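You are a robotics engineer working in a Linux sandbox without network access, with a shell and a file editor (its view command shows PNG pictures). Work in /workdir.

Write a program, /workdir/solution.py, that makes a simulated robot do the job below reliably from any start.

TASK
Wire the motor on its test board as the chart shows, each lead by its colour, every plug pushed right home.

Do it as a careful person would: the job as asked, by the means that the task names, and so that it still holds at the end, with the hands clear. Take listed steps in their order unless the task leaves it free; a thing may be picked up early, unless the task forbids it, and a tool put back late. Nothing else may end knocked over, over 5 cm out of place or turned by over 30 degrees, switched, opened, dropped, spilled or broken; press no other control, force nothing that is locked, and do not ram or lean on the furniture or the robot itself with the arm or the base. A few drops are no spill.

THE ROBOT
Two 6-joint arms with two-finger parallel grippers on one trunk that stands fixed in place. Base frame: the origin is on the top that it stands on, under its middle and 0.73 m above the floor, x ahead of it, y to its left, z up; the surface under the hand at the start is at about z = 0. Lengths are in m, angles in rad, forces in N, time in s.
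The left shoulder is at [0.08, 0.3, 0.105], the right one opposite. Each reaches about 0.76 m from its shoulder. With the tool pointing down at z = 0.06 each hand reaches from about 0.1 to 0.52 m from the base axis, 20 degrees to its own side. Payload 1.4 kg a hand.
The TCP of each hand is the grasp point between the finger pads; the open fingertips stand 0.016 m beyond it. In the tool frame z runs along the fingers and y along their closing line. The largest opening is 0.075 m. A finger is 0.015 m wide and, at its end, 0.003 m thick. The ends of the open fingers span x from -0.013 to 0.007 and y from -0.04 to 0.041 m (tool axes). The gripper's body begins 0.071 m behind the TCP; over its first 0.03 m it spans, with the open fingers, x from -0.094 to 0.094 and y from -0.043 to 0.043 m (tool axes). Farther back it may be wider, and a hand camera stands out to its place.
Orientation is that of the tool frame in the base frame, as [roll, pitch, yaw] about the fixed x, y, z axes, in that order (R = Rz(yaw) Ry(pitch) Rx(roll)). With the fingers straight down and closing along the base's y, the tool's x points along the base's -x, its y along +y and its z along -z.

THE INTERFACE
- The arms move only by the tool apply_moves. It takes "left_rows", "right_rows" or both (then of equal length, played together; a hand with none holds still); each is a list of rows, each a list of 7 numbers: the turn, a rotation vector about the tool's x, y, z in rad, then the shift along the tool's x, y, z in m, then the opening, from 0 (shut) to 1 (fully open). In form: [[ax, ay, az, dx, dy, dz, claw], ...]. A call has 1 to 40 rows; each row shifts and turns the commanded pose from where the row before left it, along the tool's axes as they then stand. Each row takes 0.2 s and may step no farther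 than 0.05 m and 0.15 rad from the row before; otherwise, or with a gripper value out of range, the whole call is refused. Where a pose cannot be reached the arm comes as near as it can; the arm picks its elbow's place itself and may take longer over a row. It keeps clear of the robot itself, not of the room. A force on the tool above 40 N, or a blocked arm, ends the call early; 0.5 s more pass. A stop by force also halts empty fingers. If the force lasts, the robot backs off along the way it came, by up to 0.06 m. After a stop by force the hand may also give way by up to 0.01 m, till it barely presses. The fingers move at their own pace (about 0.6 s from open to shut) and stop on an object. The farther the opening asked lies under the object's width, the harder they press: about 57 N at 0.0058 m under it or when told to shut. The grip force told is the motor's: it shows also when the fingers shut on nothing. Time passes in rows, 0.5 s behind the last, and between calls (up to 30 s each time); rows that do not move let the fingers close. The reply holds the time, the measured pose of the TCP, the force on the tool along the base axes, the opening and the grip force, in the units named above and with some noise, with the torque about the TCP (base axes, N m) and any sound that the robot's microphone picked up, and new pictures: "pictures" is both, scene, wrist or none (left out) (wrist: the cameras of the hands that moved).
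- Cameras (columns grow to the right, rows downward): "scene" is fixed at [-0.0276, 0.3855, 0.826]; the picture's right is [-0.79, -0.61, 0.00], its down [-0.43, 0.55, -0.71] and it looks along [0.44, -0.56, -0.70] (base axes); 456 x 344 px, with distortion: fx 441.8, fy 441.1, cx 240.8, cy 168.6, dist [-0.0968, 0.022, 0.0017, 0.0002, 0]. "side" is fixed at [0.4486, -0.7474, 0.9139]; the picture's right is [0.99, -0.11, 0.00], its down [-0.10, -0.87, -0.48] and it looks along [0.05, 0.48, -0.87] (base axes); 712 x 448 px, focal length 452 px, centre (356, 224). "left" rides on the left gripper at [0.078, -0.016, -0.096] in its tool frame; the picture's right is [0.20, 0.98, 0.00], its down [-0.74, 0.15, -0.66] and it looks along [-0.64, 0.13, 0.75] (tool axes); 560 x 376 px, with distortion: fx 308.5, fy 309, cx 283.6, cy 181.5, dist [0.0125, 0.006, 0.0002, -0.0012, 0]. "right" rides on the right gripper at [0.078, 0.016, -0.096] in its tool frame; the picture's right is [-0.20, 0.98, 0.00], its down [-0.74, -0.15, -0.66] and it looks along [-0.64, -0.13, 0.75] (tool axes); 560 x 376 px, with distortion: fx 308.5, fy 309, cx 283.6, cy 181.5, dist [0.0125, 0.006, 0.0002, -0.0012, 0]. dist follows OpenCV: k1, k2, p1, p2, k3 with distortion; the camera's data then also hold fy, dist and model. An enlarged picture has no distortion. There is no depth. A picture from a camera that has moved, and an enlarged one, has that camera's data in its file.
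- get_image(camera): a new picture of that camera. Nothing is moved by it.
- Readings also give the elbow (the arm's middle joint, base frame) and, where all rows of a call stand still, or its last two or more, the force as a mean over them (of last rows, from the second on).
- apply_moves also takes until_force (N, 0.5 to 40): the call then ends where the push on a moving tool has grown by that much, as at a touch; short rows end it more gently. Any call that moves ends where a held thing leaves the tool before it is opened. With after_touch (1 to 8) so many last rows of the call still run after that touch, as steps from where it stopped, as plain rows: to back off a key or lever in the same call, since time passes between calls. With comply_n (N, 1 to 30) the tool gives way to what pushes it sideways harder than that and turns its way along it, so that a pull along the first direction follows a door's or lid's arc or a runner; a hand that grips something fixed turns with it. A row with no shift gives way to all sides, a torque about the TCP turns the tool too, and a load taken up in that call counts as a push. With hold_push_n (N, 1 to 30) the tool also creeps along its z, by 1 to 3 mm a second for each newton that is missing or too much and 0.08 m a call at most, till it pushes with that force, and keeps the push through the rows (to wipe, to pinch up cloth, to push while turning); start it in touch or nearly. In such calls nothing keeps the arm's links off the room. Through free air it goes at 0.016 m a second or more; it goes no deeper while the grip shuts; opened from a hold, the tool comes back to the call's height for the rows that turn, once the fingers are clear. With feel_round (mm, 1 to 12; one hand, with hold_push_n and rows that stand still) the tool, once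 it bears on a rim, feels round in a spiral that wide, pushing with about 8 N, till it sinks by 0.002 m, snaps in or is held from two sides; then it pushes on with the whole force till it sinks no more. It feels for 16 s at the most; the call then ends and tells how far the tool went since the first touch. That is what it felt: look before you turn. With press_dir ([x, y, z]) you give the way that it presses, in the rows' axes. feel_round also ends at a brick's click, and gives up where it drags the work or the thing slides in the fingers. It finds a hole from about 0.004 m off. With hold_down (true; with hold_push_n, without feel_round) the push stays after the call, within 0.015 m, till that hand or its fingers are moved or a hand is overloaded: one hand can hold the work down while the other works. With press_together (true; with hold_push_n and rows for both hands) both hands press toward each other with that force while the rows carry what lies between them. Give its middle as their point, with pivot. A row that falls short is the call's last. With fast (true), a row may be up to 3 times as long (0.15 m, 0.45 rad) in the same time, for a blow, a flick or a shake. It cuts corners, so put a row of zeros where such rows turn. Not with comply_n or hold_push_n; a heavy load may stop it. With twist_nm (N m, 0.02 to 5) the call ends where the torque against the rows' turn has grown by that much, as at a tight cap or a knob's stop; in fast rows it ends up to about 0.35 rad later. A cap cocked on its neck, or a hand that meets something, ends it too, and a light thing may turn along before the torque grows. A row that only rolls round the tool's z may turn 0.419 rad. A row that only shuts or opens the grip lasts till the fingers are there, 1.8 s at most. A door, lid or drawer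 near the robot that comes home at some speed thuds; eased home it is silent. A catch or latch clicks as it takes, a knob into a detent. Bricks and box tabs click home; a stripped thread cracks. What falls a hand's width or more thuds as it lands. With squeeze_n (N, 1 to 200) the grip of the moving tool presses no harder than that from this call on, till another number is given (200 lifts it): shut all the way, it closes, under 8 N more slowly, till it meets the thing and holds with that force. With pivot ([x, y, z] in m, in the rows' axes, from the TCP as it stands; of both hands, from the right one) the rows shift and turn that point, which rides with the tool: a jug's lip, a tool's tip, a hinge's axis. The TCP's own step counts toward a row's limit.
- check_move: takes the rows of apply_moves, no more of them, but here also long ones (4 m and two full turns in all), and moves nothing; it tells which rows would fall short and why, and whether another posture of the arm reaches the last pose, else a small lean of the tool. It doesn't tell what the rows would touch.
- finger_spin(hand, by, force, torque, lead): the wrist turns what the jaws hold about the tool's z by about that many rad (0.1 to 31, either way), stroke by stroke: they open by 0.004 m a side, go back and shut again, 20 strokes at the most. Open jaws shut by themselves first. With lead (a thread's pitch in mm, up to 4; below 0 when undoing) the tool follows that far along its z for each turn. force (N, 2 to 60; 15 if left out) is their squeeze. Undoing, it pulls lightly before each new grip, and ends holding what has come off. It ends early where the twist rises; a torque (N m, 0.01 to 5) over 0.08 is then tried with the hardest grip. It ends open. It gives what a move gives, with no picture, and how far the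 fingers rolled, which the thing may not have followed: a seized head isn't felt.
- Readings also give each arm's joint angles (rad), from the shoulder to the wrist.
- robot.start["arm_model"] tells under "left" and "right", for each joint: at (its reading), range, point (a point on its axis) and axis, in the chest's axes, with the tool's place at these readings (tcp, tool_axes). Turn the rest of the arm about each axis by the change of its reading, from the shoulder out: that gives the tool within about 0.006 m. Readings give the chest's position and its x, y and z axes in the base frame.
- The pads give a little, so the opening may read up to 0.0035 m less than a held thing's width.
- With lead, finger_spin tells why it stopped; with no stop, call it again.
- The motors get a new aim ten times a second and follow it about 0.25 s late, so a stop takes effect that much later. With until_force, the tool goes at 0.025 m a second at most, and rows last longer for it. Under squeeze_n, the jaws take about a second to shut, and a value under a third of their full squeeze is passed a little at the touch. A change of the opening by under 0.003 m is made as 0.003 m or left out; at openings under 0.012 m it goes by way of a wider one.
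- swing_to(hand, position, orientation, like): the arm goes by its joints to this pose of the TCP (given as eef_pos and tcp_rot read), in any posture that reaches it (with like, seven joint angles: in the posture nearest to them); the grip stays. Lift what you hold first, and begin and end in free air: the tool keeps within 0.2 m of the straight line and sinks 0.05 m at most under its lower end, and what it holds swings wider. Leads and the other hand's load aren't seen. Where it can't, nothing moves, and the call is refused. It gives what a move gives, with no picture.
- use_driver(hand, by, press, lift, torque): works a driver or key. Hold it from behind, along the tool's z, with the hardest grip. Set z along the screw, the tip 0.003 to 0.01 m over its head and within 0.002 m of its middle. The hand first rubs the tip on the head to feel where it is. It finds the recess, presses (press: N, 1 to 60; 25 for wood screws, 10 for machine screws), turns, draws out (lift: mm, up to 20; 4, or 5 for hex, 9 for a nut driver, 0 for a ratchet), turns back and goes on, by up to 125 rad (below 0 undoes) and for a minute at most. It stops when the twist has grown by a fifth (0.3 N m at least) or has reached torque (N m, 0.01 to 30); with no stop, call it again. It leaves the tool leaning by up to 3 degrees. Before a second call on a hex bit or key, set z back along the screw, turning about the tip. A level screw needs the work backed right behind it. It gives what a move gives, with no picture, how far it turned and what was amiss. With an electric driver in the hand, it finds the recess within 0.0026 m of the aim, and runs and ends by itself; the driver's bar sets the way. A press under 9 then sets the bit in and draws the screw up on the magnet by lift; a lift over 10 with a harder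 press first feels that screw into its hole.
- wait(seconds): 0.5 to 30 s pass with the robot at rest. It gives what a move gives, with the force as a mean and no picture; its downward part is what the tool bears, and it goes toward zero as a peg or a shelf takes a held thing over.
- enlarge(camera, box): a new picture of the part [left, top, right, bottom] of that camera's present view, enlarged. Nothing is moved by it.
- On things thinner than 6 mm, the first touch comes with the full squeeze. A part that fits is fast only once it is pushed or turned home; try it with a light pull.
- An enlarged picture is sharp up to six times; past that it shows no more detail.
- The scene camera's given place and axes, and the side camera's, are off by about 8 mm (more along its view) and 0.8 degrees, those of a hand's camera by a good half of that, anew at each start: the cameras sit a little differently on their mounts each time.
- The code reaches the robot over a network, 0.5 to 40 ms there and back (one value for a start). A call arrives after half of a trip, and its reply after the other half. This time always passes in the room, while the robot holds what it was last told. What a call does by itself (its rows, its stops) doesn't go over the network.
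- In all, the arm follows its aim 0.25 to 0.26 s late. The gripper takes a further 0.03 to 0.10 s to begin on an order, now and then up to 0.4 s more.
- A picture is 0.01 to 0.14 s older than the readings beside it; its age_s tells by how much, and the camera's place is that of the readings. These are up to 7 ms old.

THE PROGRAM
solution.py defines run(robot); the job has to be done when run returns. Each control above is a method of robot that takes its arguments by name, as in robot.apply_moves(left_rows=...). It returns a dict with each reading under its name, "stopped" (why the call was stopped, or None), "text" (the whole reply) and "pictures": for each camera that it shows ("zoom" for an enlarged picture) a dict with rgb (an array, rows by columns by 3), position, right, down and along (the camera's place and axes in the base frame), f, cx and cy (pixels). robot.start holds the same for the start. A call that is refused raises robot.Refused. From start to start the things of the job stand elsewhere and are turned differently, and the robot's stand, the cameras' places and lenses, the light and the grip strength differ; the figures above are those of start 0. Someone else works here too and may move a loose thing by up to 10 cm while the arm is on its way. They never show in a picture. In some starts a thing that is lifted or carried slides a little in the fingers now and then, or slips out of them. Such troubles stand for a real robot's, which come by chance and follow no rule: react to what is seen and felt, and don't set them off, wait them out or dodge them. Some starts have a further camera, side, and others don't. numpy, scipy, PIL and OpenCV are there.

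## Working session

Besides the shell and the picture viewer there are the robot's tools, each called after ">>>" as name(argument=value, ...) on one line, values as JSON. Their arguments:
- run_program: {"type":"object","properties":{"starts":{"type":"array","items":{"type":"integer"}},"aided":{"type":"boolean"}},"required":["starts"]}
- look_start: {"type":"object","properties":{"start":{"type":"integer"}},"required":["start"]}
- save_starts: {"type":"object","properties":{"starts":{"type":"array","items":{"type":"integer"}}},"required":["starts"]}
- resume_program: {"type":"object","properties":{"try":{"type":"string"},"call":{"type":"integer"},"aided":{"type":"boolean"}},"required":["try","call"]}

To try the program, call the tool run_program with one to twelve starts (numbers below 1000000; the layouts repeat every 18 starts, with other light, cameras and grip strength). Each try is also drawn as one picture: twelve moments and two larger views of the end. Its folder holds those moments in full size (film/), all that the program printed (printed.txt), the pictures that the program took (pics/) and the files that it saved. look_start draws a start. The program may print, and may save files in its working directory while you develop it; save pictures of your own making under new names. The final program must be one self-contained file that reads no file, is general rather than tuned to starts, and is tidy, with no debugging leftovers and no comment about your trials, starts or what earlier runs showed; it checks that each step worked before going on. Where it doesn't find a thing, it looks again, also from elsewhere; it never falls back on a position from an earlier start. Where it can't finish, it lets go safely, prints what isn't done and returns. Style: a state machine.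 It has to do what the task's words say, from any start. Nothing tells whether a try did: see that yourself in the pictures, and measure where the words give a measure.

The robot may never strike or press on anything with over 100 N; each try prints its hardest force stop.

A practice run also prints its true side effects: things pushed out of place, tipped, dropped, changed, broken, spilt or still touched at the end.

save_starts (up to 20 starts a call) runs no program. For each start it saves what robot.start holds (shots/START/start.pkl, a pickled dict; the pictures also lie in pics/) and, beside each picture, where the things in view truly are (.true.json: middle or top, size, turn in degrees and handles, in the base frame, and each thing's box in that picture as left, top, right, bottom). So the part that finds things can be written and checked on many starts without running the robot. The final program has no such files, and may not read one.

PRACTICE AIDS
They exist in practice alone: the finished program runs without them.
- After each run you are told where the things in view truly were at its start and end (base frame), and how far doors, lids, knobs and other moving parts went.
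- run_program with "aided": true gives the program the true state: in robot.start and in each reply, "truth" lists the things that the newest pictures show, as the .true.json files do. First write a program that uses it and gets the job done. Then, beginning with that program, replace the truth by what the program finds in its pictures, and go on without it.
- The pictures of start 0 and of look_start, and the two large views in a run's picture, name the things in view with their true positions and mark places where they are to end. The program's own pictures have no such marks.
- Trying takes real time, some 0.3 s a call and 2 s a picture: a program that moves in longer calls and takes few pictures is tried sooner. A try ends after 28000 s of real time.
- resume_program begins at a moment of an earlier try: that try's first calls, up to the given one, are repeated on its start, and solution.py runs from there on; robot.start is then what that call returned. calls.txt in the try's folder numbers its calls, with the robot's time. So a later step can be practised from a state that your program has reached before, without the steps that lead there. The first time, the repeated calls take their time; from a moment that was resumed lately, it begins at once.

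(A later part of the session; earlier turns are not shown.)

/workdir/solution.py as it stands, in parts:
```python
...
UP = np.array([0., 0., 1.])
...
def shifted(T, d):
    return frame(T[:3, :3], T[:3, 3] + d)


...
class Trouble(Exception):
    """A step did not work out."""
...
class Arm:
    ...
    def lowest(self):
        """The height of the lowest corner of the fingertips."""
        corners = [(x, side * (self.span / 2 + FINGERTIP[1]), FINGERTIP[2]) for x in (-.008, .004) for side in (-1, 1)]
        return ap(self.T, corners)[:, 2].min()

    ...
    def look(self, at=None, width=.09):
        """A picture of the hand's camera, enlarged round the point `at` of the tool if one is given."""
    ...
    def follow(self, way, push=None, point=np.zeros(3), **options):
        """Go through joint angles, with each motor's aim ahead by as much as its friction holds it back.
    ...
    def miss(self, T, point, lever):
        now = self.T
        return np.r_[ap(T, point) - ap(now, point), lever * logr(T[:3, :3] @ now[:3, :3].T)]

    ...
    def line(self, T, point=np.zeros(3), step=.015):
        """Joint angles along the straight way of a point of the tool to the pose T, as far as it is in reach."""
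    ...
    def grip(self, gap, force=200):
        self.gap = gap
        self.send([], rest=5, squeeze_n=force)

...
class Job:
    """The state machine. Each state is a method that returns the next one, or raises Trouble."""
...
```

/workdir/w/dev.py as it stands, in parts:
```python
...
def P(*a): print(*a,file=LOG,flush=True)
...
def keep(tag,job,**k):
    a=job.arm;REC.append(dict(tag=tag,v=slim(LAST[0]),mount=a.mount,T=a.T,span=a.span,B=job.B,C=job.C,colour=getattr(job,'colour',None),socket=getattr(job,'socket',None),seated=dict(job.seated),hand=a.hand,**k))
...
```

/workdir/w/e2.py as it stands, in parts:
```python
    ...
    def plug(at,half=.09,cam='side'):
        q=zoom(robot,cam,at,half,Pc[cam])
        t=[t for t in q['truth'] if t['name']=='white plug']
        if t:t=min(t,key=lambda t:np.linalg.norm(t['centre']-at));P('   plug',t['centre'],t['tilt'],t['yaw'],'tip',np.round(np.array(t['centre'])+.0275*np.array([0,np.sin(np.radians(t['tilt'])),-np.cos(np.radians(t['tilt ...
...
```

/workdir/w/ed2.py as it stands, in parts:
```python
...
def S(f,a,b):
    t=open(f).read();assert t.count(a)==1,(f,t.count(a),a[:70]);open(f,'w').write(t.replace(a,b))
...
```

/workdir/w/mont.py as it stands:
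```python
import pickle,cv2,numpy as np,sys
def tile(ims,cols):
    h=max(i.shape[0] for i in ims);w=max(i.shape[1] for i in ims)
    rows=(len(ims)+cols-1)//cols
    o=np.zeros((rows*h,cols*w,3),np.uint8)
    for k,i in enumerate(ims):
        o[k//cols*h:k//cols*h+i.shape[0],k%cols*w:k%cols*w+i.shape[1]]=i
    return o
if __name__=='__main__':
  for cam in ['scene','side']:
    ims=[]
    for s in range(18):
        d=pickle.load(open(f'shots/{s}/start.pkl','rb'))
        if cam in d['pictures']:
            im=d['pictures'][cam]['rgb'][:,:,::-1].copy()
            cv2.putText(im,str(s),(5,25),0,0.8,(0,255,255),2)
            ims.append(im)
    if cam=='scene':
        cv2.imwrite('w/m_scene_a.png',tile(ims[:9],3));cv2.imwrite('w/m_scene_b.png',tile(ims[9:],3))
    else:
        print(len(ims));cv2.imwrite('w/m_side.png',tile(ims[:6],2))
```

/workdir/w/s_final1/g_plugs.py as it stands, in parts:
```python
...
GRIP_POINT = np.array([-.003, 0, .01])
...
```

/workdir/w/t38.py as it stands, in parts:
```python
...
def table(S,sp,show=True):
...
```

```bash
cd /workdir; cat s/a_geo.py; cat s/d_room.py; cat s/f_calib.py
```

```text
"""Wire the motor on its test board as the chart shows.

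The arm nearer to the board first looks at it from many sides, which calibrates that arm, and reads the chart. Then, for
each plug, the states of `Job` follow one another:

    choose -> seek -> plan -> approach -> pick -> rear -> (hoist) -> hover -> aim -> enter -> press -> release

A plug lies flat, so after the pick it is reared: turned between the fingers against the wall of a socket block till
its pin points down. A lead's first plug is hoisted, which frees the lead from the others. A plug that is held badly
is laid down and taken again (lay), or goes by way of a spare socket (relay, move_over). At the end all plugs are
looked over (inspect), and one that stands proud is pressed again (reseat).

Poses are 4 x 4 matrices, lengths are in m and angles in rad.
"""
from contextlib import suppress
from functools import partial
from itertools import islice, product, takewhile

import numpy as np
import cv2
from scipy import ndimage as ndi
from scipy.optimize import least_squares
from scipy.spatial.transform import Rotation as Rot

UP = np.array([0., 0., 1.])
rad = np.radians
deg = np.degrees  #D


# ---------------------------------------------------------------- geometry
def rotv(v):
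    return cv2.Rodrigues(np.asarray(v, float))[0]


def logr(R):
    return Rot.from_matrix(R).as_rotvec()


def frame(R=np.eye(3), p=(0, 0, 0)):
    T = np.eye(4)
    T[:3, :3], T[:3, 3] = R, p
    return T


def twist(x):
    return frame(rotv(x[3:6]), x[:3])


def flat(x, y, yaw, z=0.):
    return twist([x, y, z, 0, 0, yaw])


def inv(T):
    return frame(T[:3, :3].T, -T[:3, :3].T @ T[:3, 3])


def ap(T, P):
    return np.asarray(P) @ T[:3, :3].T + T[:3, 3]


def shifted(T, d):
    return frame(T[:3, :3], T[:3, 3] + d)


def unit(v):
    return np.asarray(v, float) / np.linalg.norm(v, axis=-1, keepdims=True)


def heading(a):
    return np.array([np.cos(a), np.sin(a), 0.])


def bearing(v):
    return np.arctan2(v[1], v[0])


def wrap(a):
    return (a + np.pi) % (2 * np.pi) - np.pi


def ramp(x, a, b):
    return np.clip((x - a) / (b - a), 0, 1)


def attitude(side, tilt):
    """Tool axes with the camera toward the bearing `side`, leant by `tilt` so that the camera sinks."""
    return rotv(UP * (side + np.pi)) @ rotv([0, -tilt, 0]) @ np.diag([-1., 1., -1.])


# -------------------------------------------------------------- kinematics
SHOULDER, UPPER, FORE, WRIST = (.02, .105), .264, (.245, .06), .074
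FLANGE = frame([[0, 0, 1], [0, 1, 0], [-1, 0, 0]], (.1663, 0, -.044))
LINKS = np.array([(0, 0, 0), (SHOULDER[0], 0, SHOULDER[1]), (0, 0, UPPER), (FORE[0], 0, FORE[1]), (WRIST, 0, 0), (0, 0, 0)])
AXES = np.eye(3)[[2, 1, 1, 1, 2, 0]]
Q_LOW = np.array([-2.58, -1.535, -1.535, -1.535, -1.535, -2.059])
Q_HIGH = np.array([2.58, 2.059, 1.483, 1.535, 1.535, 2.059])
ELBOW_STRAIGHT = -.9
STIFFNESS = np.array([80., 80., 80., 15., 10., 10.])


def chain(base, q):
    """Tool pose, joint places and joint axes at the joint angles q."""
    R, p, places, axes = np.eye(3), np.array(base, float), [], []
    for link, axis, angle in zip(LINKS, AXES, q):
        p = p + R @ link
        places.append(p)
        axes.append(R @ axis)
        R = R @ rotv(axis * angle)
    return frame(R, p) @ FLANGE, np.array(places), np.array(axes)


def solve(base, T):
    """Joint angles for a tool pose, and the room left to the nearest limit (below 0: out of reach)."""
    x, z = T[:3, 0], T[:3, 2]
    w = T[:3, 3] - base - FLANGE[0, 3] * z + FLANGE[2, 3] * x
    yaw = bearing(w)
    out, left = heading(yaw), heading(yaw + np.pi / 2)
    side, pitch = np.arcsin(np.clip(z @ left, -1, 1)), np.arctan2(-z[2], z @ out)
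    r = w @ out - WRIST * np.cos(pitch) - SHOULDER[0]
    h = w[2] + WRIST * np.sin(pitch) - SHOULDER[1]
    fore, span = np.hypot(*FORE), np.hypot(r, h)
    bend = np.arccos(np.clip((span ** 2 - UPPER ** 2 - fore ** 2) / (2 * UPPER * fore), -1, 1))
    shoulder = np.arctan2(r, h) - np.arctan2(fore * np.sin(bend), UPPER + fore * np.cos(bend))
    elbow = bend - np.arctan2(*FORE)
    normal = out * np.sin(pitch) + UP * np.cos(pitch)
    roll = np.arctan2(x @ np.cross(normal, z), -x @ normal)
    q = np.array([yaw, shoulder, elbow, wrap(pitch - shoulder - elbow), side, roll])
    return q, min((q - Q_LOW).min(), (Q_HIGH - q).min(), 10 * (UPPER + fore - span))


# ---------------------------------------------------------------- the room
CHART_SIZE, CHART_LEAN = (.42, .3), rad(30)
CHART_FACE = twist([0, 0, .005, np.pi / 2 - CHART_LEAN, 0, 0])
FINGER = np.array([(.002, .002, .012, .004), (-.004, .004, -.002, .008), (-.003, .008, -.022, .011), (-.024, .006, -.025, .008),
                   (-.008, .014, -.05, .015), (-.034, .008, -.035, .009), (-.045, .01, -.045, .012), (-.075, .012, -.06, .015)])
PALM = np.array([(x, y, -.088, .02) for x in (-.075, -.045, -.01) for y in (-.025, .025)] +
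                [(-.044, 0, -.125, .035), (-.044, 0, -.17, .035), (.035, 0, -.125, .012), (.06, 0, -.11, .014)])


def solid(T, box, top, bottom=0., rounding=0.):
    """An upright box in the frame T, with its sides swollen by `rounding`."""
    low, high = np.array([box[0], box[2], bottom]), np.array([box[1], box[3], top])
    return np.r_[inv(T @ frame(p=(low + high) / 2))[:3].ravel(), (high - low) / 2, rounding]


def post(T, at, radius, top):
    return solid(T, (at[0], at[0], at[1], at[1]), top, rounding=radius)


def cube(at, half):
    return solid(frame(p=at), (-half, half, -half, half), half, -half)


def trunk_solids():
    """The pole between the arms, at any slant that it may have, and its foot."""
    poles = [post(twist([.02, 0, 0, 0, -slant, 0]), (0, 0), .032, 1.) for slant in rad([0, 14, 28])]
    return poles + [post(np.eye(4), (.02, 0), .05, .03)]


def board_solids(B):
    return [solid(B, PLATE, .018), solid(B, MAINS, .047), solid(B, MOTOR, .097), solid(B, SHAFT, .062),
            post(B, CAPACITOR, .017, .087)] + [solid(B, block, TOP) for block in BLOCKS]


def chart_solids(C):
    half = CHART_SIZE[0] / 2
    return [solid(C @ CHART_FACE, (-half, half, 0, CHART_SIZE[1]), 0, -.01), solid(C, (-half, half, 0, .195), .008),
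            solid(C, (-half + .03, half - .03, .08, .195), .14)]


def distances(solids, P):
    """From each point to the nearest solid."""
    M = solids[:, :12].reshape(-1, 3, 4)
    d = np.maximum(np.abs(M[:, :, :3] @ P.T + M[:, :, 3:]) - solids[:, 12:15, None], 0)
    return np.hypot(np.maximum(np.hypot(d[:, 0], d[:, 1]) - solids[:, 15:], 0), d[:, 2]).min(0, initial=np.inf)


def cast(eye, rays, solids):
    """Where rays that point downward meet the solids or the table."""
    P = eye + 0 * rays
    for _ in range(50):
        P = P + rays * np.minimum(distances(solids, P), P[:, 2] / -rays[:, 2])[:, None]
    return P


def fingers(gap):
    """Balls (place and radius) that stand for the two fingers, tip first."""
    one = FINGER + [0, gap / 2, 0, 0]
    return np.stack([one, one * [1, -1, 1, 1]], 1).reshape(-1, 4)


# ------------------------------------------------------------- calibration
def find_fingertips(views, mount, gap):
    """Pixels of the two fingertips: they stay dark in all views while the background changes. None if unclear."""
    bright = cv2.GaussianBlur(np.percentile([view.whole.max(-1) for view in views], 85, axis=0), (0, 0), .7)
    tips = []
    for side in (-1, 1):
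        ends = (FINGERTIP + [(0, gap / 2, 0), (-.005, gap / 2 + .004, -.03)]) * [1, side, 1]
        (u, v), (_, low) = views[0].project(ap(inv(mount), ends)).astype(int)
        corner = np.maximum([u - 35, v - 28], 0)
        patch = bright[corner[1]:low + 6, corner[0]:u + 35]
        dark, light = np.percentile(patch[-12:], 15), np.median(patch[:6])
        labels = ndi.label(patch < min((dark + light) / 2, 1.5 * dark + 15))[0]
        if light < 1.5 * dark or not labels[-1].any():
            return None
        rows, columns = np.nonzero(labels == np.bincount(labels[-1][labels[-1] > 0]).argmax())
        if rows.min() < 2:
            return None
        tips.append(corner + [columns[rows <= rows.min() + 2].mean(), rows.min() - .5])
    return np.array(tips)


def calibrate(arm, sights, B, firmness):
    """Fit the joints' offsets, the links' sag, the camera's seat and the board's pose to the sights of the board."""
    views = [view for _, view, _, _ in sights]
    tips = find_fingertips(views, arm.given_mount, FULL_GAP) if len(sights) > 4 else None
    spread = np.r_[.02, .01, .013, .045, .035, .045, .0003, .0005, .0005, .002, .005, .001,
                   [.004] * 3, [.009] * 3, firmness, firmness, 3 * firmness]
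    jitter = np.diag(np.array([.0006] * 3 + [.002] * 3) ** 2)
    whiten = [np.linalg.inv(np.linalg.cholesky(4 * covariance + jitter)) for _, _, _, covariance in sights]

    def adopt(x):
        arm.offset, arm.sag, arm.mount = x[:6], SAG + x[6:12], arm.given_mount @ twist(x[12:18])

    def misses(x):
        adopt(x)
        out = []
        for (read, _, CB, _), W in zip(sights, whiten):
            D = inv(arm.pose(read + arm.error(read + arm.offset)) @ arm.mount) @ B @ flat(*x[18:]) @ inv(CB)
            out.append(W @ np.r_[D[:3, 3], logr(D[:3, :3])])
        if tips is not None:
            ends = (FINGERTIP + [0, FULL_GAP / 2, 0]) * [(1, -1, 1), (1, 1, 1)]
            out.append((views[0].project(ap(inv(arm.mount), ends)) - tips).ravel() / .8)
        out = np.concatenate(out)
        return np.r_[out / (1 + (out / 4) ** 2) ** .25, x / spread]

    x = least_squares(misses, np.zeros(21), x_scale=spread, ftol=1e-4).x
    adopt(x)
    return B @ flat(*x[18:])


# --------------------------------------------------------------- the chart
COLOURS = ('brown', 'blue', 'green', 'red', 'white')
DOTS = np.c_[1.231 * HOLES[:, 0], .207 + 1.05 * HOLES[:, 1], np.zeros(len(HOLES))]


def chart_marks():
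    """Points of the chart's face by what is printed there: dots, the legend's patches and bare paper."""
    ring = np.array([heading(a) for a in rad([-135, -45])])
    patches = [(u + du, .055, 0) for u in (-.16, -.08, 0, .08) for du in (-.033, .033)]
    paper = [(u, v, 0) for u in (-.203, .206) for v in (.02, .09, .15, .22)] + [(u, .077, 0) for u in np.arange(-.18, .19, .06)]
    return DOTS, np.array(patches), np.r_[paper, (DOTS[:, None] + .016 * ring).reshape(-1, 3)]


def search_chart(views, B):
    """The pose of the chart, which stands behind the board."""
    maps = []
    for view in views:
        rgb = cv2.GaussianBlur(view.rgb, (0, 0), .8)
        level = np.nanpercentile(rgb.min(-1), 95)
        vivid = np.ptp(np.log(rgb + 8), axis=-1)
        paper = ramp(rgb.min(-1) / level, .45, .7) * ramp(vivid, .35, .2)
        near_paper = cv2.blur(np.nan_to_num(paper), (25, 25)) > .25
        maps.append([ramp(rgb.max(-1) / level, .6, .35) * near_paper, ramp(vivid, .35, .6) * near_paper, paper])
    best = np.array([0, .17, 0])
    for steps, counts in (((.008, .008, .04), (16, 10, 8)), ((.002, .002, .008), (5, 5, 5))):
        guesses = best + (np.indices(2 * np.array(counts) + 1).reshape(3, -1).T - counts) * steps
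        cos, sin = np.cos(guesses[:, 2:]), np.sin(guesses[:, 2:])
        score = 0
        for k, marks in enumerate(chart_marks()):
            x, y, z = ap(CHART_FACE, marks).T
            P = ap(B, np.stack([guesses[:, :1] + cos * x - sin * y, guesses[:, 1:2] + sin * x + cos * y, 0 * cos + z], -1))
            values = np.array([view.sample(view.pixels(P), m[k].astype(np.float32)) for view, m in zip(views, maps)])
            score = score + (np.nansum(values, 0) / (np.isfinite(values).sum(0) + .1)).mean(1) / 3
        best = guesses[score.argmax()]
    return B @ flat(*best)


def read_chart(views, C):
    """For each colour the two sockets that its line joins on the chart; None if that is not plain to see."""
    around = np.array([(r * heading(a) + s * heading(a + np.pi / 2)) for a in np.arange(4) * np.pi / 2
                       for s in np.linspace(-.005, .005, 9) for r in (.012, .015, .018)])
    P = ap(C @ CHART_FACE, DOTS[:, None] + around)
    evidence = np.zeros((len(DOTS), 4))
    for view in views:
        rgb = view.sample(view.pixels(P))
        lines = [likeness(rgb, colour).reshape(len(DOTS), -1, 3).mean(2).max(1) for colour in COLOURS[:4]]
        evidence = np.maximum(evidence, np.transpose(lines))
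    wiring, left = {}, list(SOCKETS)
    for k, colour in enumerate(COLOURS[:4]):
        order = np.argsort(-evidence[:, k])
        wiring[colour] = [list(SOCKETS)[i] for i in order[:2]]
        if evidence[order[1], k] < evidence[order[2], k] + .25 or not set(wiring[colour]) <= set(left):
            return None
        left = [name for name in left if name not in wiring[colour]]
    return {**wiring, 'white': left}
```

```bash
cd /workdir; for r in 053_start54 049_start36; do echo == $r; grep -n -A400 -m1 'seek green' runs/$r/log.txt | grep -v -E 'ASTRAY|^[0-9]+-choose' | cut -c1-200 | sed -n 1,75p; done
```

```text
== 053_start54
136:seek green E call 521
137-plan green E call 524
138-  plan right [0.177 0.246 0.006] 159 1.87 1 [-36. -15. -25.] 150
139-approach green E call 524
140-  lying True [1.543 0.22  0.   ] 1 2.01 fit [ 0.744  0.56  -5.777] [1.24  4.127] 0.72
141-pick green E call 529
142-  lying True [-2.403  3.725  5.777] 0 2.02 fit [ 1.202 -0.204 -4.828] [-0.241  1.019] 0.65
143-  gap 0.04 [ 4.378  5.464 -7.818] 0.035 -6.5
144-  grip 0.0 [-1.491 -3.125 10.625] 81
145-TROUBLE the grip missed the plug
146-drop green E call 547
148-seek green E call 550
149-plan green E call 556
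150-  plan right [0.18  0.259 0.006] 142 1.77 1 [  0. -30. -20.] 207
151-approach green E call 556
152-  lying True [ 2.262  4.848 -0.   ] 1 1.95 fit [ 2.618  0.842 -4.904] [ 0.67  -1.338] 0.76
153-pick green E call 560
154-  lying True [-3.556 -0.283  4.904] 0 1.96 fit [-0.289  0.961  1.71 ] [0.764 2.176] 0.59
155-  gap 0.02 [ 3.249  5.04  -0.61 ] 0.021 -12.1
156-  grip 0.0 [-1.921 -1.277 13.342] 72
157-TROUBLE the grip missed the plug
158-drop green E call 578
160-seek green E call 582
161-plan green E call 589
162-  plan right [0.182 0.268 0.006] 131 1.5 1 [ 12. -35. -20.] 301
163-approach green E call 589
164-  lying True [-2.475  1.22   0.   ] 13 1.8 fit [ 2.878  1.376 -4.797] [ 2.86  -0.898] 0.51
165-pick green E call 593
166-  lying True [-0.829 -0.939  4.797] -1 1.89 fit [ 1.353  1.555 -4.392] [ 0.031 -0.771] 0.67
167-  gap 0.027 [ 3.248  4.644 -4.875] 0.018 -7.4
168-  grip 0.0 [-4.387 -3.621 14.312] 68
169-TROUBLE the grip missed the plug
170-drop green E call 610
172-seek green E call 613
173-plan green E call 616
174-  plan right [0.183 0.277 0.006] 137 1.96 1 [  0. -35. -25.] 314
175-approach green E call 616
176-  lying True [-2.569  7.308 -0.   ] 3 2.0 fit [ 2.945  0.967 -5.109] [ 1.012 -0.698] 0.78
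177-TROUBLE the plug is not where it was
179-seek green E call 621
180-plan green E call 627
181-  plan right [0.178 0.275 0.006] 137 2.01 1 [  0. -35. -25.] 314
182-approach green E call 627
183-  lying True [4.603 2.696 0.   ] 2 1.99 fit [ 2.158 -0.203 -3.27 ] [ 0.542 -0.48 ] 0.81
184-pick green E call 631
185-  lying True [-4.538  3.3    3.27 ] 0 1.99 fit [ 2.582  0.827 -4.479] [ 0.322 -0.624] 0.78
186-  gap 0.028 [ 2.515  4.193 -8.21 ] 0.081 -7.0
187-  grip 0.0099 [-2.278  0.017 15.635] 64
188-rear green E call 648
189-lay green E call 648
190-  laid [ 0.24  -0.09   0.006] 0
192-seek green E call 657
193-plan green E call 660
194-  plan right [ 0.241 -0.094  0.006] -134 1.94 1 [ 0.  0. -5.] 0
195-approach green E call 660
196-  lying True [ 3.111  2.729 -0.   ] -2 2.0 fit [ 0.364 -0.01  -1.002] [ 1.852 -2.472] 0.74
197-pick green E call 664
198-  lying True [0.046 1.741 1.002] -1 1.98 fit [-0.523 -0.001 -1.082] [ 0.842 -2.195] 0.74
199-  gap 0.028 [-1.743  0.212  0.93 ] 0.072 -7.3
200-  grip 0.0108 [-0.784  0.943  9.412] 83
201-rear green E call 679
202-  hold ('E',) right 29 0.91
203-  site [ 0.156 -0.089  0.028] 180 [66.    17.456]
204-  wall [-2.5  1. ]
205-  arc 3.3:47+17/29 2.3:31+18/32 1.5:23+18/37 1.5:10+17/34
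206-  held [14.001 -0.218 44.897] [27.51 -0.46] 0.98
207-hoist green E call 704
208-  spot [ 0.3  -0.18  0.  ]
209-hover green E call 728
210-  plugging right 0.77 30
211-  held [13.401 -0.491 46.57 ] [29.411 -0.334] 0.96
212-  joint [13.465 -0.428 46.319] [28.849 -0.36 ] 0.95
213-aim green E call 734
214-  board [-1.265  1.457 -0.241] [ 0.541 -0.074  0.001] 8 8 10 6 8 10 10 10 6 8
215-  aimed 0.5 [ 0.2 -0.1 -3.6  0.1 -0.4 -0.2]
== 049_start36
228:seek green E call 817
229-plan green E call 838
230-  plan right [0.174 0.246 0.006] 160 1.77 1 [-36. -15. -25.] 153
231-approach green E call 838
232-  lying True [ 3.073 -1.251 -0.   ] 0 1.79 fit [ 0.436 -0.396 -3.77 ] [1.037 1.518] 0.72
233-pick green E call 843
234-  lying True [-0.084  0.702  3.77 ] -1 1.79 fit [ 0.24  -0.19  -3.127] [1.157 1.184] 0.77
235-  gap 0.035 [ 4.847  5.035 -7.931] 0.034 -6.7
236-  grip 0.0 [-3.758 -2.793 17.412] 76
237-TROUBLE the grip missed the plug
238-drop green E call 863
240-seek green E call 866
241-plan green E call 869
242-  plan right [0.179 0.255 0.006] 159 1.39 1 [  0. -35. -10.] 226
243-approach green E call 869
244-  lying True [-3.619  2.009  0.   ] -4 1.78 fit [ 3.824  0.285 -4.099] [1.19  1.422] 0.79
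245-  lying True [26.319  4.309  4.099] -172 1.23 fit [ 0.597  5.77  -5.882] [-3.423 -0.796] 0.58
246-TROUBLE the plug is not where it was
248-seek green E call 878
249-plan green E call 881
250-  plan right [0.177 0.256 0.006] 154 1.62 1 [ 12. -35.  -5.] 214
251-approach green E call 881
252-  lying True [-1.86   1.278 -0.   ] 0 1.87 fit [ 2.425 -0.313 -3.708] [2.951 0.67 ] 0.82
253-pick green E call 885
254-  lying True [-2.503  2.021  3.708] -2 1.91 fit [ 1.502  0.703 -2.897] [2.213 0.171] 0.7
255-  gap 0.024 [ 5.373  4.338 -6.328] 0.027 -7.1
256-  grip 0.0094 [-2.286 -1.426 14.904] 80
257-rear green E call 900
258-lay green E call 900
259-  laid [ 0.24  -0.12   0.006] 0
261-seek green E call 908
262-plan green E call 917
263-  plan right [0.221 0.161 0.006] 117 1.94 1 [  0.   0. -30.] 18
264-approach green E call 917
265-  lying False [0. 0. 0.] 0 1.94 fit [ 0.263 -0.704 -3.003] [1.178 0.633] 0.33
266-TROUBLE the plug is not where it was
268-seek green E call 922
269-plan green E call 925
270-  plan right [ 0.236 -0.123  0.006] -133 1.71 1 [ 0.  0. -5.] 0
271-approach green E call 925
272-  lying True [1.701 0.688 0.   ] 0 1.88 fit [-0.878  0.256 -0.653] [-1.54   0.894] 0.76
273-pick green E call 929
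274-  lying True [ 1.243 -0.654  0.653] 0 1.91 fit [-1.146  0.047 -0.773] [-0.474  0.855] 0.74
275-  gap 0.028 [-1.123 -1.06   1.507] 0.103 -8.0
276-  grip 0.0105 [-1.43   1.059  8.763] 86
277-rear green E call 942
278-  hold ('E',) right 29 0.97
279-  site [ 0.156 -0.089  0.028] 180 [66.    20.147]
280-  wall [-2.5  3.2]
281-  arc 3.3:48+20/27 2.3:33+20/28 1.5:20+17/29 1.5:12+17/36
```

```bash
cd /workdir; cat w/dev.py; cat w/lib.py; sed -n 1,3p runs/063_start216/calls.txt | cut -c1-300; wc -l runs/063_start216/calls.txt; ls runs/063_start216/pics | wc -l; ls runs/063_start216/pics | tail -5
```

```text
# ======================= DEV ONLY
import pickle,time,traceback,re
STOP=7;LIMIT=2500;CALLS=[];AIMS=[]
np.set_printoptions(precision=3,suppress=True,linewidth=190)
LOG=open('log.txt','w');LAST=[None];TROUBLES=[];FILM=[0]
def P(*a): print(*a,file=LOG,flush=True)
class Rec:
    f=open('log.pks','wb')
    def append(s,r): pickle.dump(r,s.f);s.f.flush()
REC=Rec()
def save(): pickle.dump((CALLS,AIMS),open('calls.pkl','wb'))
_send=Arm.send
def _send2(self,*a,**k):
    r=_send(self,*a,**k);self.aim is None or AIMS.append((self.robot.calls,self.aim.copy(),self.read.copy(),self.spring.copy(),self.lag.copy()));return r
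Arm.send=_send2
def slim(v):
    d=dict(v.__dict__);d['mask']=np.isnan(v.rgb[...,0]);d['whole']=v.whole.astype('u1');del d['rgb'];return d
_look=Arm.look
def _look2(self,*a,**k):
    LAST[0]=_look(self,*a,**k);return LAST[0]
Arm.look=_look2
def keep(tag,job,**k):
    a=job.arm;REC.append(dict(tag=tag,v=slim(LAST[0]),mount=a.mount,T=a.T,span=a.span,B=job.B,C=job.C,colour=getattr(job,'colour',None),socket=getattr(job,'socket',None),seated=dict(job.seated),hand=a.hand,**k))
def film(job,half=.48):
    r=job.robot;cam='side' if 'side' in r.start['pictures'] and job.worker.hand=='right' else 'scene'
    v=View(r.start['pictures'][cam]);pt=ap(job.B,[0,0,.05]);u,w=v.pixels(pt);h=min(v.f[0]*half/np.linalg.norm(pt-v.T[:3,3]),v.size[0]/2);H=h*2/3
    u=np.clip(u,h,v.size[0]-h);w=np.clip(w,H,v.size[1]-H)
    im=np.asarray(r.enlarge(camera=cam,box=[int(u-h),int(w-H),int(u+h),int(w+H)])['pictures']['zoom']['rgb']).astype('u1')
    import sys
    REC.append(dict(tag='film',im=im,text=f"{FILM[0]} {sys._getframe(1).f_code.co_name} {getattr(job,'socket','')}"));FILM[0]+=1
class Counted:
    def __init__(s,r): s.r=r;s.calls=0;s.start=r.start;s.Refused=r.Refused
    def __getattr__(s,n):
        f=getattr(s.r,n)
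        def g(**k):
            s.calls+=1;r=f(**k)
            if n not in('get_image','enlarge','check_move'):
                odd=[l for l in r['text'].split('\n') if l.split(':')[0] not in r]
                CALLS.append((s.calls,n,{a:(len(b) if 'rows' in a else b) for a,b in k.items()},odd,{a:b for a,b in r.items() if a not in('text','pictures')}))
            return r
        return g
_run=run
def run(robot):
    try:_run(Counted(robot))
    except Exception:P(traceback.format_exc())
    finally:P('cpu',time.process_time());save()
import glob,pickle,json,sys,os,time
sys.path.insert(0,'/workdir/w')
for f in sorted(glob.glob('/workdir/s/*.py')):exec(compile(open(f).read(),f,'exec'))
from mont import tile
np.set_printoptions(precision=4,suppress=True,linewidth=170)
def truth(s,name):
    out=[]
    for f in glob.glob(f'/workdir/shots/{s}/pics/*.true.json'):
        for t in json.load(open(f))['things']:
            if t['name']==name and all(t['centre']!=o['centre'] for o in out):out.append(t)
    return out
def bgr(v): return np.ascontiguousarray(np.clip(np.nan_to_num(v.rgb if hasattr(v,'rgb') else v),0,255)[...,::-1].astype('u1'))
def dots(im,uv,c,r=1):
    for u in np.reshape(uv,(-1,2)):
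        if np.abs(u).max()<3000:cv2.circle(im,tuple((u*16).astype(int)),r*16,c,-1,cv2.LINE_AA,4)
def show(ims,cols,s=1,name='/workdir/w/a.png'):
    cv2.imwrite(name,tile([cv2.resize(i,None,fx=s,fy=s,interpolation=cv2.INTER_AREA if s<1 else cv2.INTER_CUBIC) for i in ims],cols))
def fat(d):
    v=View.__new__(View);v.__dict__.update(d);v.whole=d['whole'].astype('f4');v.rgb=np.where(d['mask'][...,None],np.float32(np.nan),v.whole);return v
def last(): return sorted(glob.glob('/workdir/runs/*'))[-1]
def load(d=None):
    d=d or last()
    if os.path.exists(d+'/log.pkl'):return pickle.load(open(d+'/log.pkl','rb'))
    f=open(d+'/log.pks','rb');R=[]
    while True:
        try:R.append(pickle.load(f))
        except Exception:return R
def label(im,t): cv2.putText(im,str(t),(4,18),0,.6,(0,255,255),2);return im
1 0.1 s get_image
2 3.4 s swing_to
3 3.5 s check_move
1179 runs/063_start216/calls.txt
410
972_zoom.png
973_right.json
973_right.png
999_right.json
999_right.png
```

View /workdir/start0/pics/000_side.png

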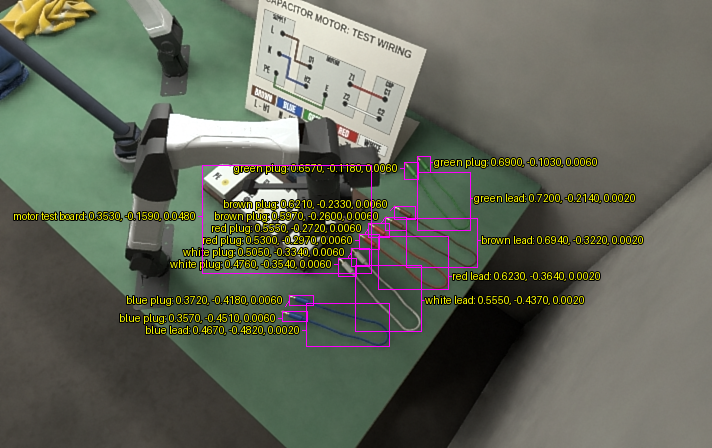

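```bash
cd /workdir; cat s/g_plugs.py | sed -n 1,150p; cat w/ed2.py
```

```text
# --------------------------------------------------------------- the plugs
# The plug's side, from the pin's tip to the cable: how far back, and the radius there.
PROFILE = np.array([(0, 1), (2.5, 1.9), (16.8, 1.9), (16.8, 5.5), (17.3, 6),
                    (44.7, 6), (46.8, 4.5), (46.8, 3.8), (54.8, 2.6)]) / 1000
PIN_RADIUS, PIN_LENGTH, BODY_RADIUS, MIDDLE = .002, .0168, .006, .0315


def spots(along, across, outline=0):
    return np.array([(a, b, 0, outline) for a in along for b in across]) / 1000


# What a plug looks like: which of the colour maps is meant, marks as plug_points takes them, and a weight.
OWN, FILLED, GOLD = range(3)
LOOSE_PATTERN = [(FILLED, spots([20, 24, 28, 32, 36, 40, 43], [-4, 0, 4]), 1.),
                 (OWN, spots([50, 53, 57, 61], [0]), .4), (GOLD, spots([3, 6, 9], [0]), .4)]
FLANKS = [[(OWN, spots([21, 28, 35, 42], [8.5 * side]), -.3), (OWN, spots([12, 14], [4.5 * side], 4.5), -.3),
           (OWN, spots([51, 55], [5.5 * side], -3), -.2)] for side in (-1, 1)]
PAST_A_TWIN = [[(OWN, spots([21, 28, 35, 42], [22 * side]), -.6), (OWN, spots([0, 62], [6.5 * side]), -.4)] for side in (-1, 1)]
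HELD_PATTERN = [(OWN, spots([20, 23, 26, 32], [-4.5, 0, 4.5]), 1.), (GOLD, spots([-3, -6], [0]), -.7),
                (GOLD, spots([2, 5, 8], [0]), .3), (OWN, spots([17.5], [-3, 3], 4), .4),
                (OWN, spots([15], [-4, 4], 4.5), -.5), (OWN, spots([20, 23, 26], [-7.5, 7.5]), -.5)]


class Plug:
    """A plug by its pin's tip and its direction toward that tip."""

    def __init__(self, tip, axis, score=0.):
        self.tip, self.axis, self.score = np.asarray(tip, float), unit(axis), score

    def at(self, back):
        return self.tip - np.multiply.outer(back, self.axis)

    def moved(self, T):
        return Plug(ap(T, self.tip), self.axis @ T[:3, :3].T, self.score)


def plug_points(tip, axis, marks):
    """Points of plugs seen from the origin.

    A mark is: back from the tip, across the view, toward the camera, toward the tip's outline."""
    across = unit(np.cross(axis, tip))[..., None, :]
    tip, axis = tip[..., None, :], axis[..., None, :]
    middle = tip - marks[:, :1] * axis
    away = np.sign((middle * axis).sum(-1, keepdims=True))
    return middle + marks[:, 1:2] * across + (marks[:, 2:3] + away * marks[:, 3:]) * np.cross(axis, across)


def plug_edges(profile=PROFILE):
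    """Marks on the plug's outline and ridges, each with a second one a little way along its edge."""
    tip, nose, root, front, shoulder, taper, rear, cone, end = profile
    pairs = []
    for a, b, count in ((nose, root, 5), (shoulder, taper, 14), (cone, end, 4)):
        pairs += [[(*(a + (t + dt) * (b - a)) * [1, side], 0, 0) for dt in (0, .02)]
                  for t in np.linspace(.12, .85, count) for side in (-1, 1)]
    for (s, r), angles in ((front, (22, 35, 45, 55, 62, 118, 125, 135, 145, 158)), (tip, (60, 75, 90, 105, 120))):
        pairs += [[(s, r * np.cos(a), 0, r * np.sin(a)) for a in rad([b, b + 3])] for b in angles]
    for (s, r), angles in ((taper, range(45, 136, 15)), (rear, range(45, 136, 15)), (end, (65, 90, 115))):
        pairs += [[(s, r * np.cos(a), r * np.sin(a), 0) for a in rad([b, b + 3])] for b in angles]
    return np.swapaxes(pairs, 0, 1)


def colour_maps(rgb, colour, blur):
    """Where a picture has a plug's own colour, the same with the glint along its body filled in, and where it is gold."""
    own, gold = (cv2.GaussianBlur(likeness(rgb, name), (0, 0), blur) for name in (colour, 'gold'))
    filled = cv2.morphologyEx(own, cv2.MORPH_CLOSE, cv2.getStructuringElement(cv2.MORPH_ELLIPSE, (7, 7)))
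    return [own, own if colour == 'white' else filled, gold]


def match_plugs(view, maps, guesses, pattern):
    """How well the colours of a picture bear out each of many plugs, given in the camera's axes."""
    tips, axes = np.reshape(guesses.tip, (-1, 3)), np.reshape(guesses.axis, (-1, 3))
    return sum(weight * np.nan_to_num(view.sample(view.project(plug_points(tips, axes, marks)), maps[which])).mean(1)
               for which, marks, weight in pattern)


def match_loose(view, maps, guesses):
    """The same for loose plugs. These are free on both flanks, or touch the lead's other plug with one."""
    own, left, right, past_left, past_right = (match_plugs(view, maps, guesses, pattern)
                                               for pattern in (LOOSE_PATTERN, *FLANKS, *PAST_A_TWIN))
    return own + np.maximum(left + right, np.maximum(2 * left + past_right, 2 * right + past_left) - .2)


def find_loose(view, colour, supports, screens):
    """Plugs of a colour that seem to lie level on the table or the `supports` and not behind the `screens`; the best first."""
    maps, eye = colour_maps(view.rgb, colour, .7), view.T[:3, 3]
    depths = np.array([cv2.distanceTransform((maps[which] > .5).astype(np.uint8), cv2.DIST_L2, 5) for which in (OWN, FILLED)])
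    ridges = depths * ((depths >= 2.5) & (depths > ndi.maximum_filter(depths, (1, 5, 5)) - .7))
    depth = np.where(ridges[0] > 0, *ridges)
    rows, columns = np.nonzero(depth)
    if not len(rows):
        return []
    rays = view.rays(np.c_[columns, rows])
    far = eye[2] / np.maximum(-rays[:, 2], 1e-3) * (rays @ view.T[:3, 2]) ** 1.5
    girth = depth[rows, columns] / view.f[0] * far / BODY_RADIUS
    kept = np.flatnonzero((girth > .55) & (girth < 2.5) & (rays[:, 2] < -.2))
    kept = kept[::1 + len(kept) // 500]
    hits = cast(eye, rays[kept], np.r_[supports, screens])
    plain = (distances(screens, hits) > .002) & (np.linalg.norm(hits - eye, axis=1) < .7)
    middles, kept = (hits + rays[kept] * BODY_RADIUS / rays[kept, 2:])[plain], kept[plain]
    seams = middles[girth[kept] > 1.4][::2]
    middles = np.concatenate([middles, *(seams + BODY_RADIUS * heading(a) for a in np.arange(6) * np.pi / 3)])
    if not len(middles):
        return []

    def match(middles, yaws):
        middles, yaws = np.repeat(middles, len(yaws), 0), np.tile(yaws, len(middles))
        axes = np.c_[np.cos(yaws), np.sin(yaws), 0 * yaws]
        guesses = Plug(middles + MIDDLE * axes, axes)
        guesses.score = match_loose(view, maps, guesses.moved(inv(view.T)))
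        return guesses

    rough, plugs = match(middles[::1 + len(middles) // 900], rad(np.arange(0, 360, 10))), []
    free = rough.score > .7
    while free.any() and len(plugs) < 5:
        i = np.argmax(rough.score * free)
        middle = rough.at(MIDDLE)[i]
        near = grid(-.006, .0061, -.002, .0021, .001, 0).reshape(-1, 3) @ rotv(UP * bearing(rough.axis[i])).T
        fine = match(middle + near, bearing(rough.axis[i]) + rad(np.arange(-8, 9, 2)))
        best = fine.score > fine.score.max() - .02
        plug = Plug(fine.tip[best].mean(0), fine.axis[best].mean(0), fine.score.max())
        if middle[0] > 0 and distances(supports, middle[None])[0] > .02:
            pin = match_plugs(view, maps, plug.moved(inv(view.T)), LOOSE_PATTERN[-1:])[0]
            plug.score += .22 * (ramp(pin, .08, .2) if colour == 'white' else 1)
        plugs.append(plug)
        free &= np.linalg.norm(np.cross(rough.at(MIDDLE) - middle, rough.axis[i]), axis=1) + \
            np.maximum(np.abs((rough.at(MIDDLE) - middle) @ rough.axis[i]) - .025, 0) > .008
    return sorted(plugs, key=lambda plug: -plug.score)


def trace_plug(view, images, plug, marks, reach):
    """Near each mark the edge that the images share: its pixel, its normal and how distinct it is."""
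    uv, beside = (view.project(plug_points(plug.tip, plug.axis, m)) for m in marks)
    normal = unit(beside - uv) @ [[0, 1], [-1, 0]]
    offsets = np.arange(-reach - 2, reach + 2, .5)
    across = uv[:, None] + normal[:, None] * offsets[:, None]
    slopes = [np.nan_to_num(np.linalg.norm(np.gradient(view.sample(across, image), axis=1), axis=2)) for image in images]
    slope = np.sum(slopes, 0)
    peaks = slope == ndi.maximum_filter1d(slope, 5, axis=1)
    shared = np.sqrt(np.minimum(slopes, .3)).mean(0) * (1 - .4 * (offsets / reach) ** 2) * peaks
    near = shared[:, 3:-3].argmax(1)[:, None] + np.arange(7)
    mass = np.take_along_axis(slope, near, 1) ** 3 + 1e-12
    return uv + normal * ((mass * offsets[near]).sum(1) / mass.sum(1))[:, None], normal, ramp(shared.max(1), .15, .35)


def slide_plug(view, images, plug, marks):
    """The plug moved along its axis to where the images show the most of its edges."""
    tips = plug.at(np.arange(-.006, .006, .0002))
    uv, beside = (view.project(plug_points(tips, plug.axis + 0 * tips, m)) for m in marks)
A='../s/e_arm.py';H='../s/h_plans.py';J='../s/i_job.py';G='../s/g_plugs.py'
def S(f,a,b):
    t=open(f).read();assert t.count(a)==1,(f,t.count(a),a[:70]);open(f,'w').write(t.replace(a,b))
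def Bt(f,a,b,new):
    t=open(f).read();assert t.count(a)==1,(f,t.count(a),a[:70]);i=t.index(a);k=t.index(b,i+1);open(f,'w').write(t[:i]+new+t[k:])
```

```bash
cd /workdir; grep -n GRIP_POINT s/g_plugs.py | head -3; grep -v -E 'check_move|apply_moves$|get_image$|enlarge$' runs/063_start216/calls.txt | head -20; cat > w/e.py <<'EOF'
from ed2 import *
S(J,'''        arm.follow(arm.line(shifted(T, -.002 * UP), step=.005), push=-2 * UP, pace=.3)
        P('  gap',''','''        self.sink(T)
        P('  gap',''')
S(J,'''            raise Trouble('the fingers do not get down to the plug')
        arm.grip(0)
''','''            raise Trouble('the fingers do not get down to the plug')
        while arm.gap > .016 and arm.miss(T, GRIP_POINT, 0)[2] < -.0025:
            arm.gap = max(arm.gap - .005, .0125)
            self.sink(T)
            P('  narrow', round(arm.span, 4), arm.miss(T, GRIP_POINT, 0)[:3] * 1000, round(arm.lowest() * 1000, 1), arm.reply[arm.hand + '_contact_force']); arm.look(np.array([0, 0, .01]), .1); keep('narrow', self)  #D
        arm.grip(0)
''')
S(J,'''    def pick(self):
        """Grip the lying plug. A finger is aimed between it and a close neighbour, which it may nudge aside."""
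''','''    def sink(self, T):
        """Go down to the pose T, or till a fingertip rests on the table."""
        self.arm.follow(self.arm.line(shifted(T, -.002 * UP), step=.005), push=-2 * UP, pace=.3)

    def pick(self):
        """Grip the lying plug. A finger is aimed between it and a close neighbour, which it may nudge aside.

        A leaning hand comes to stand on its lower finger, so it closes by steps and sinks as it does."""
''')
EOF
cd w && python3 e.py; cat > o3.py <<'EOF'
STOP=6;LIMIT=420
_leads=Job.leads
Job.leads=lambda self:sorted(_leads(self),key=lambda c:c!='green')
def rear(self):
    P('DONE');return None
Job.rear=rear
_lay=Job.lay
def lay(self):
    _lay(self);return None
Job.lay=lay
EOF
cd ..; bash w/mk.sh w/o3.py; python3 -c "import ast;ast.parse(open('solution.py').read())"
```

```text
212:GRIP_POINT = np.array([-.003, 0, .01])
231:        return [plug.at(.035)[1] / .0015, plug.axis[1] / .025, (np.cross(plug.tip - GRIP_POINT, plug.axis)[1] - .002) / .004,
237:        tips = GRIP_POINT + ahead * axis + y * [0, 1, 0] + off * np.cross([0, 1, 0], axis)
2 3.4 s swing_to
7 7.9 s swing_to
48 76.7 s swing_to
68 105.3 s swing_to
120 162.9 s swing_to
132 185.7 s swing_to
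164 215.7 s swing_to
199 260.1 s swing_to
217 286.4 s swing_to
252 319.6 s swing_to
369 452.3 s swing_to
422 517.8 s swing_to
457 550.8 s swing_to
487 572.5 s swing_to
515 599.2 s swing_to
558 681.0 s swing_to
571 695.4 s swing_to
596 732.4 s swing_to
606 750.7 s swing_to
627 773.5 s swing_to
```

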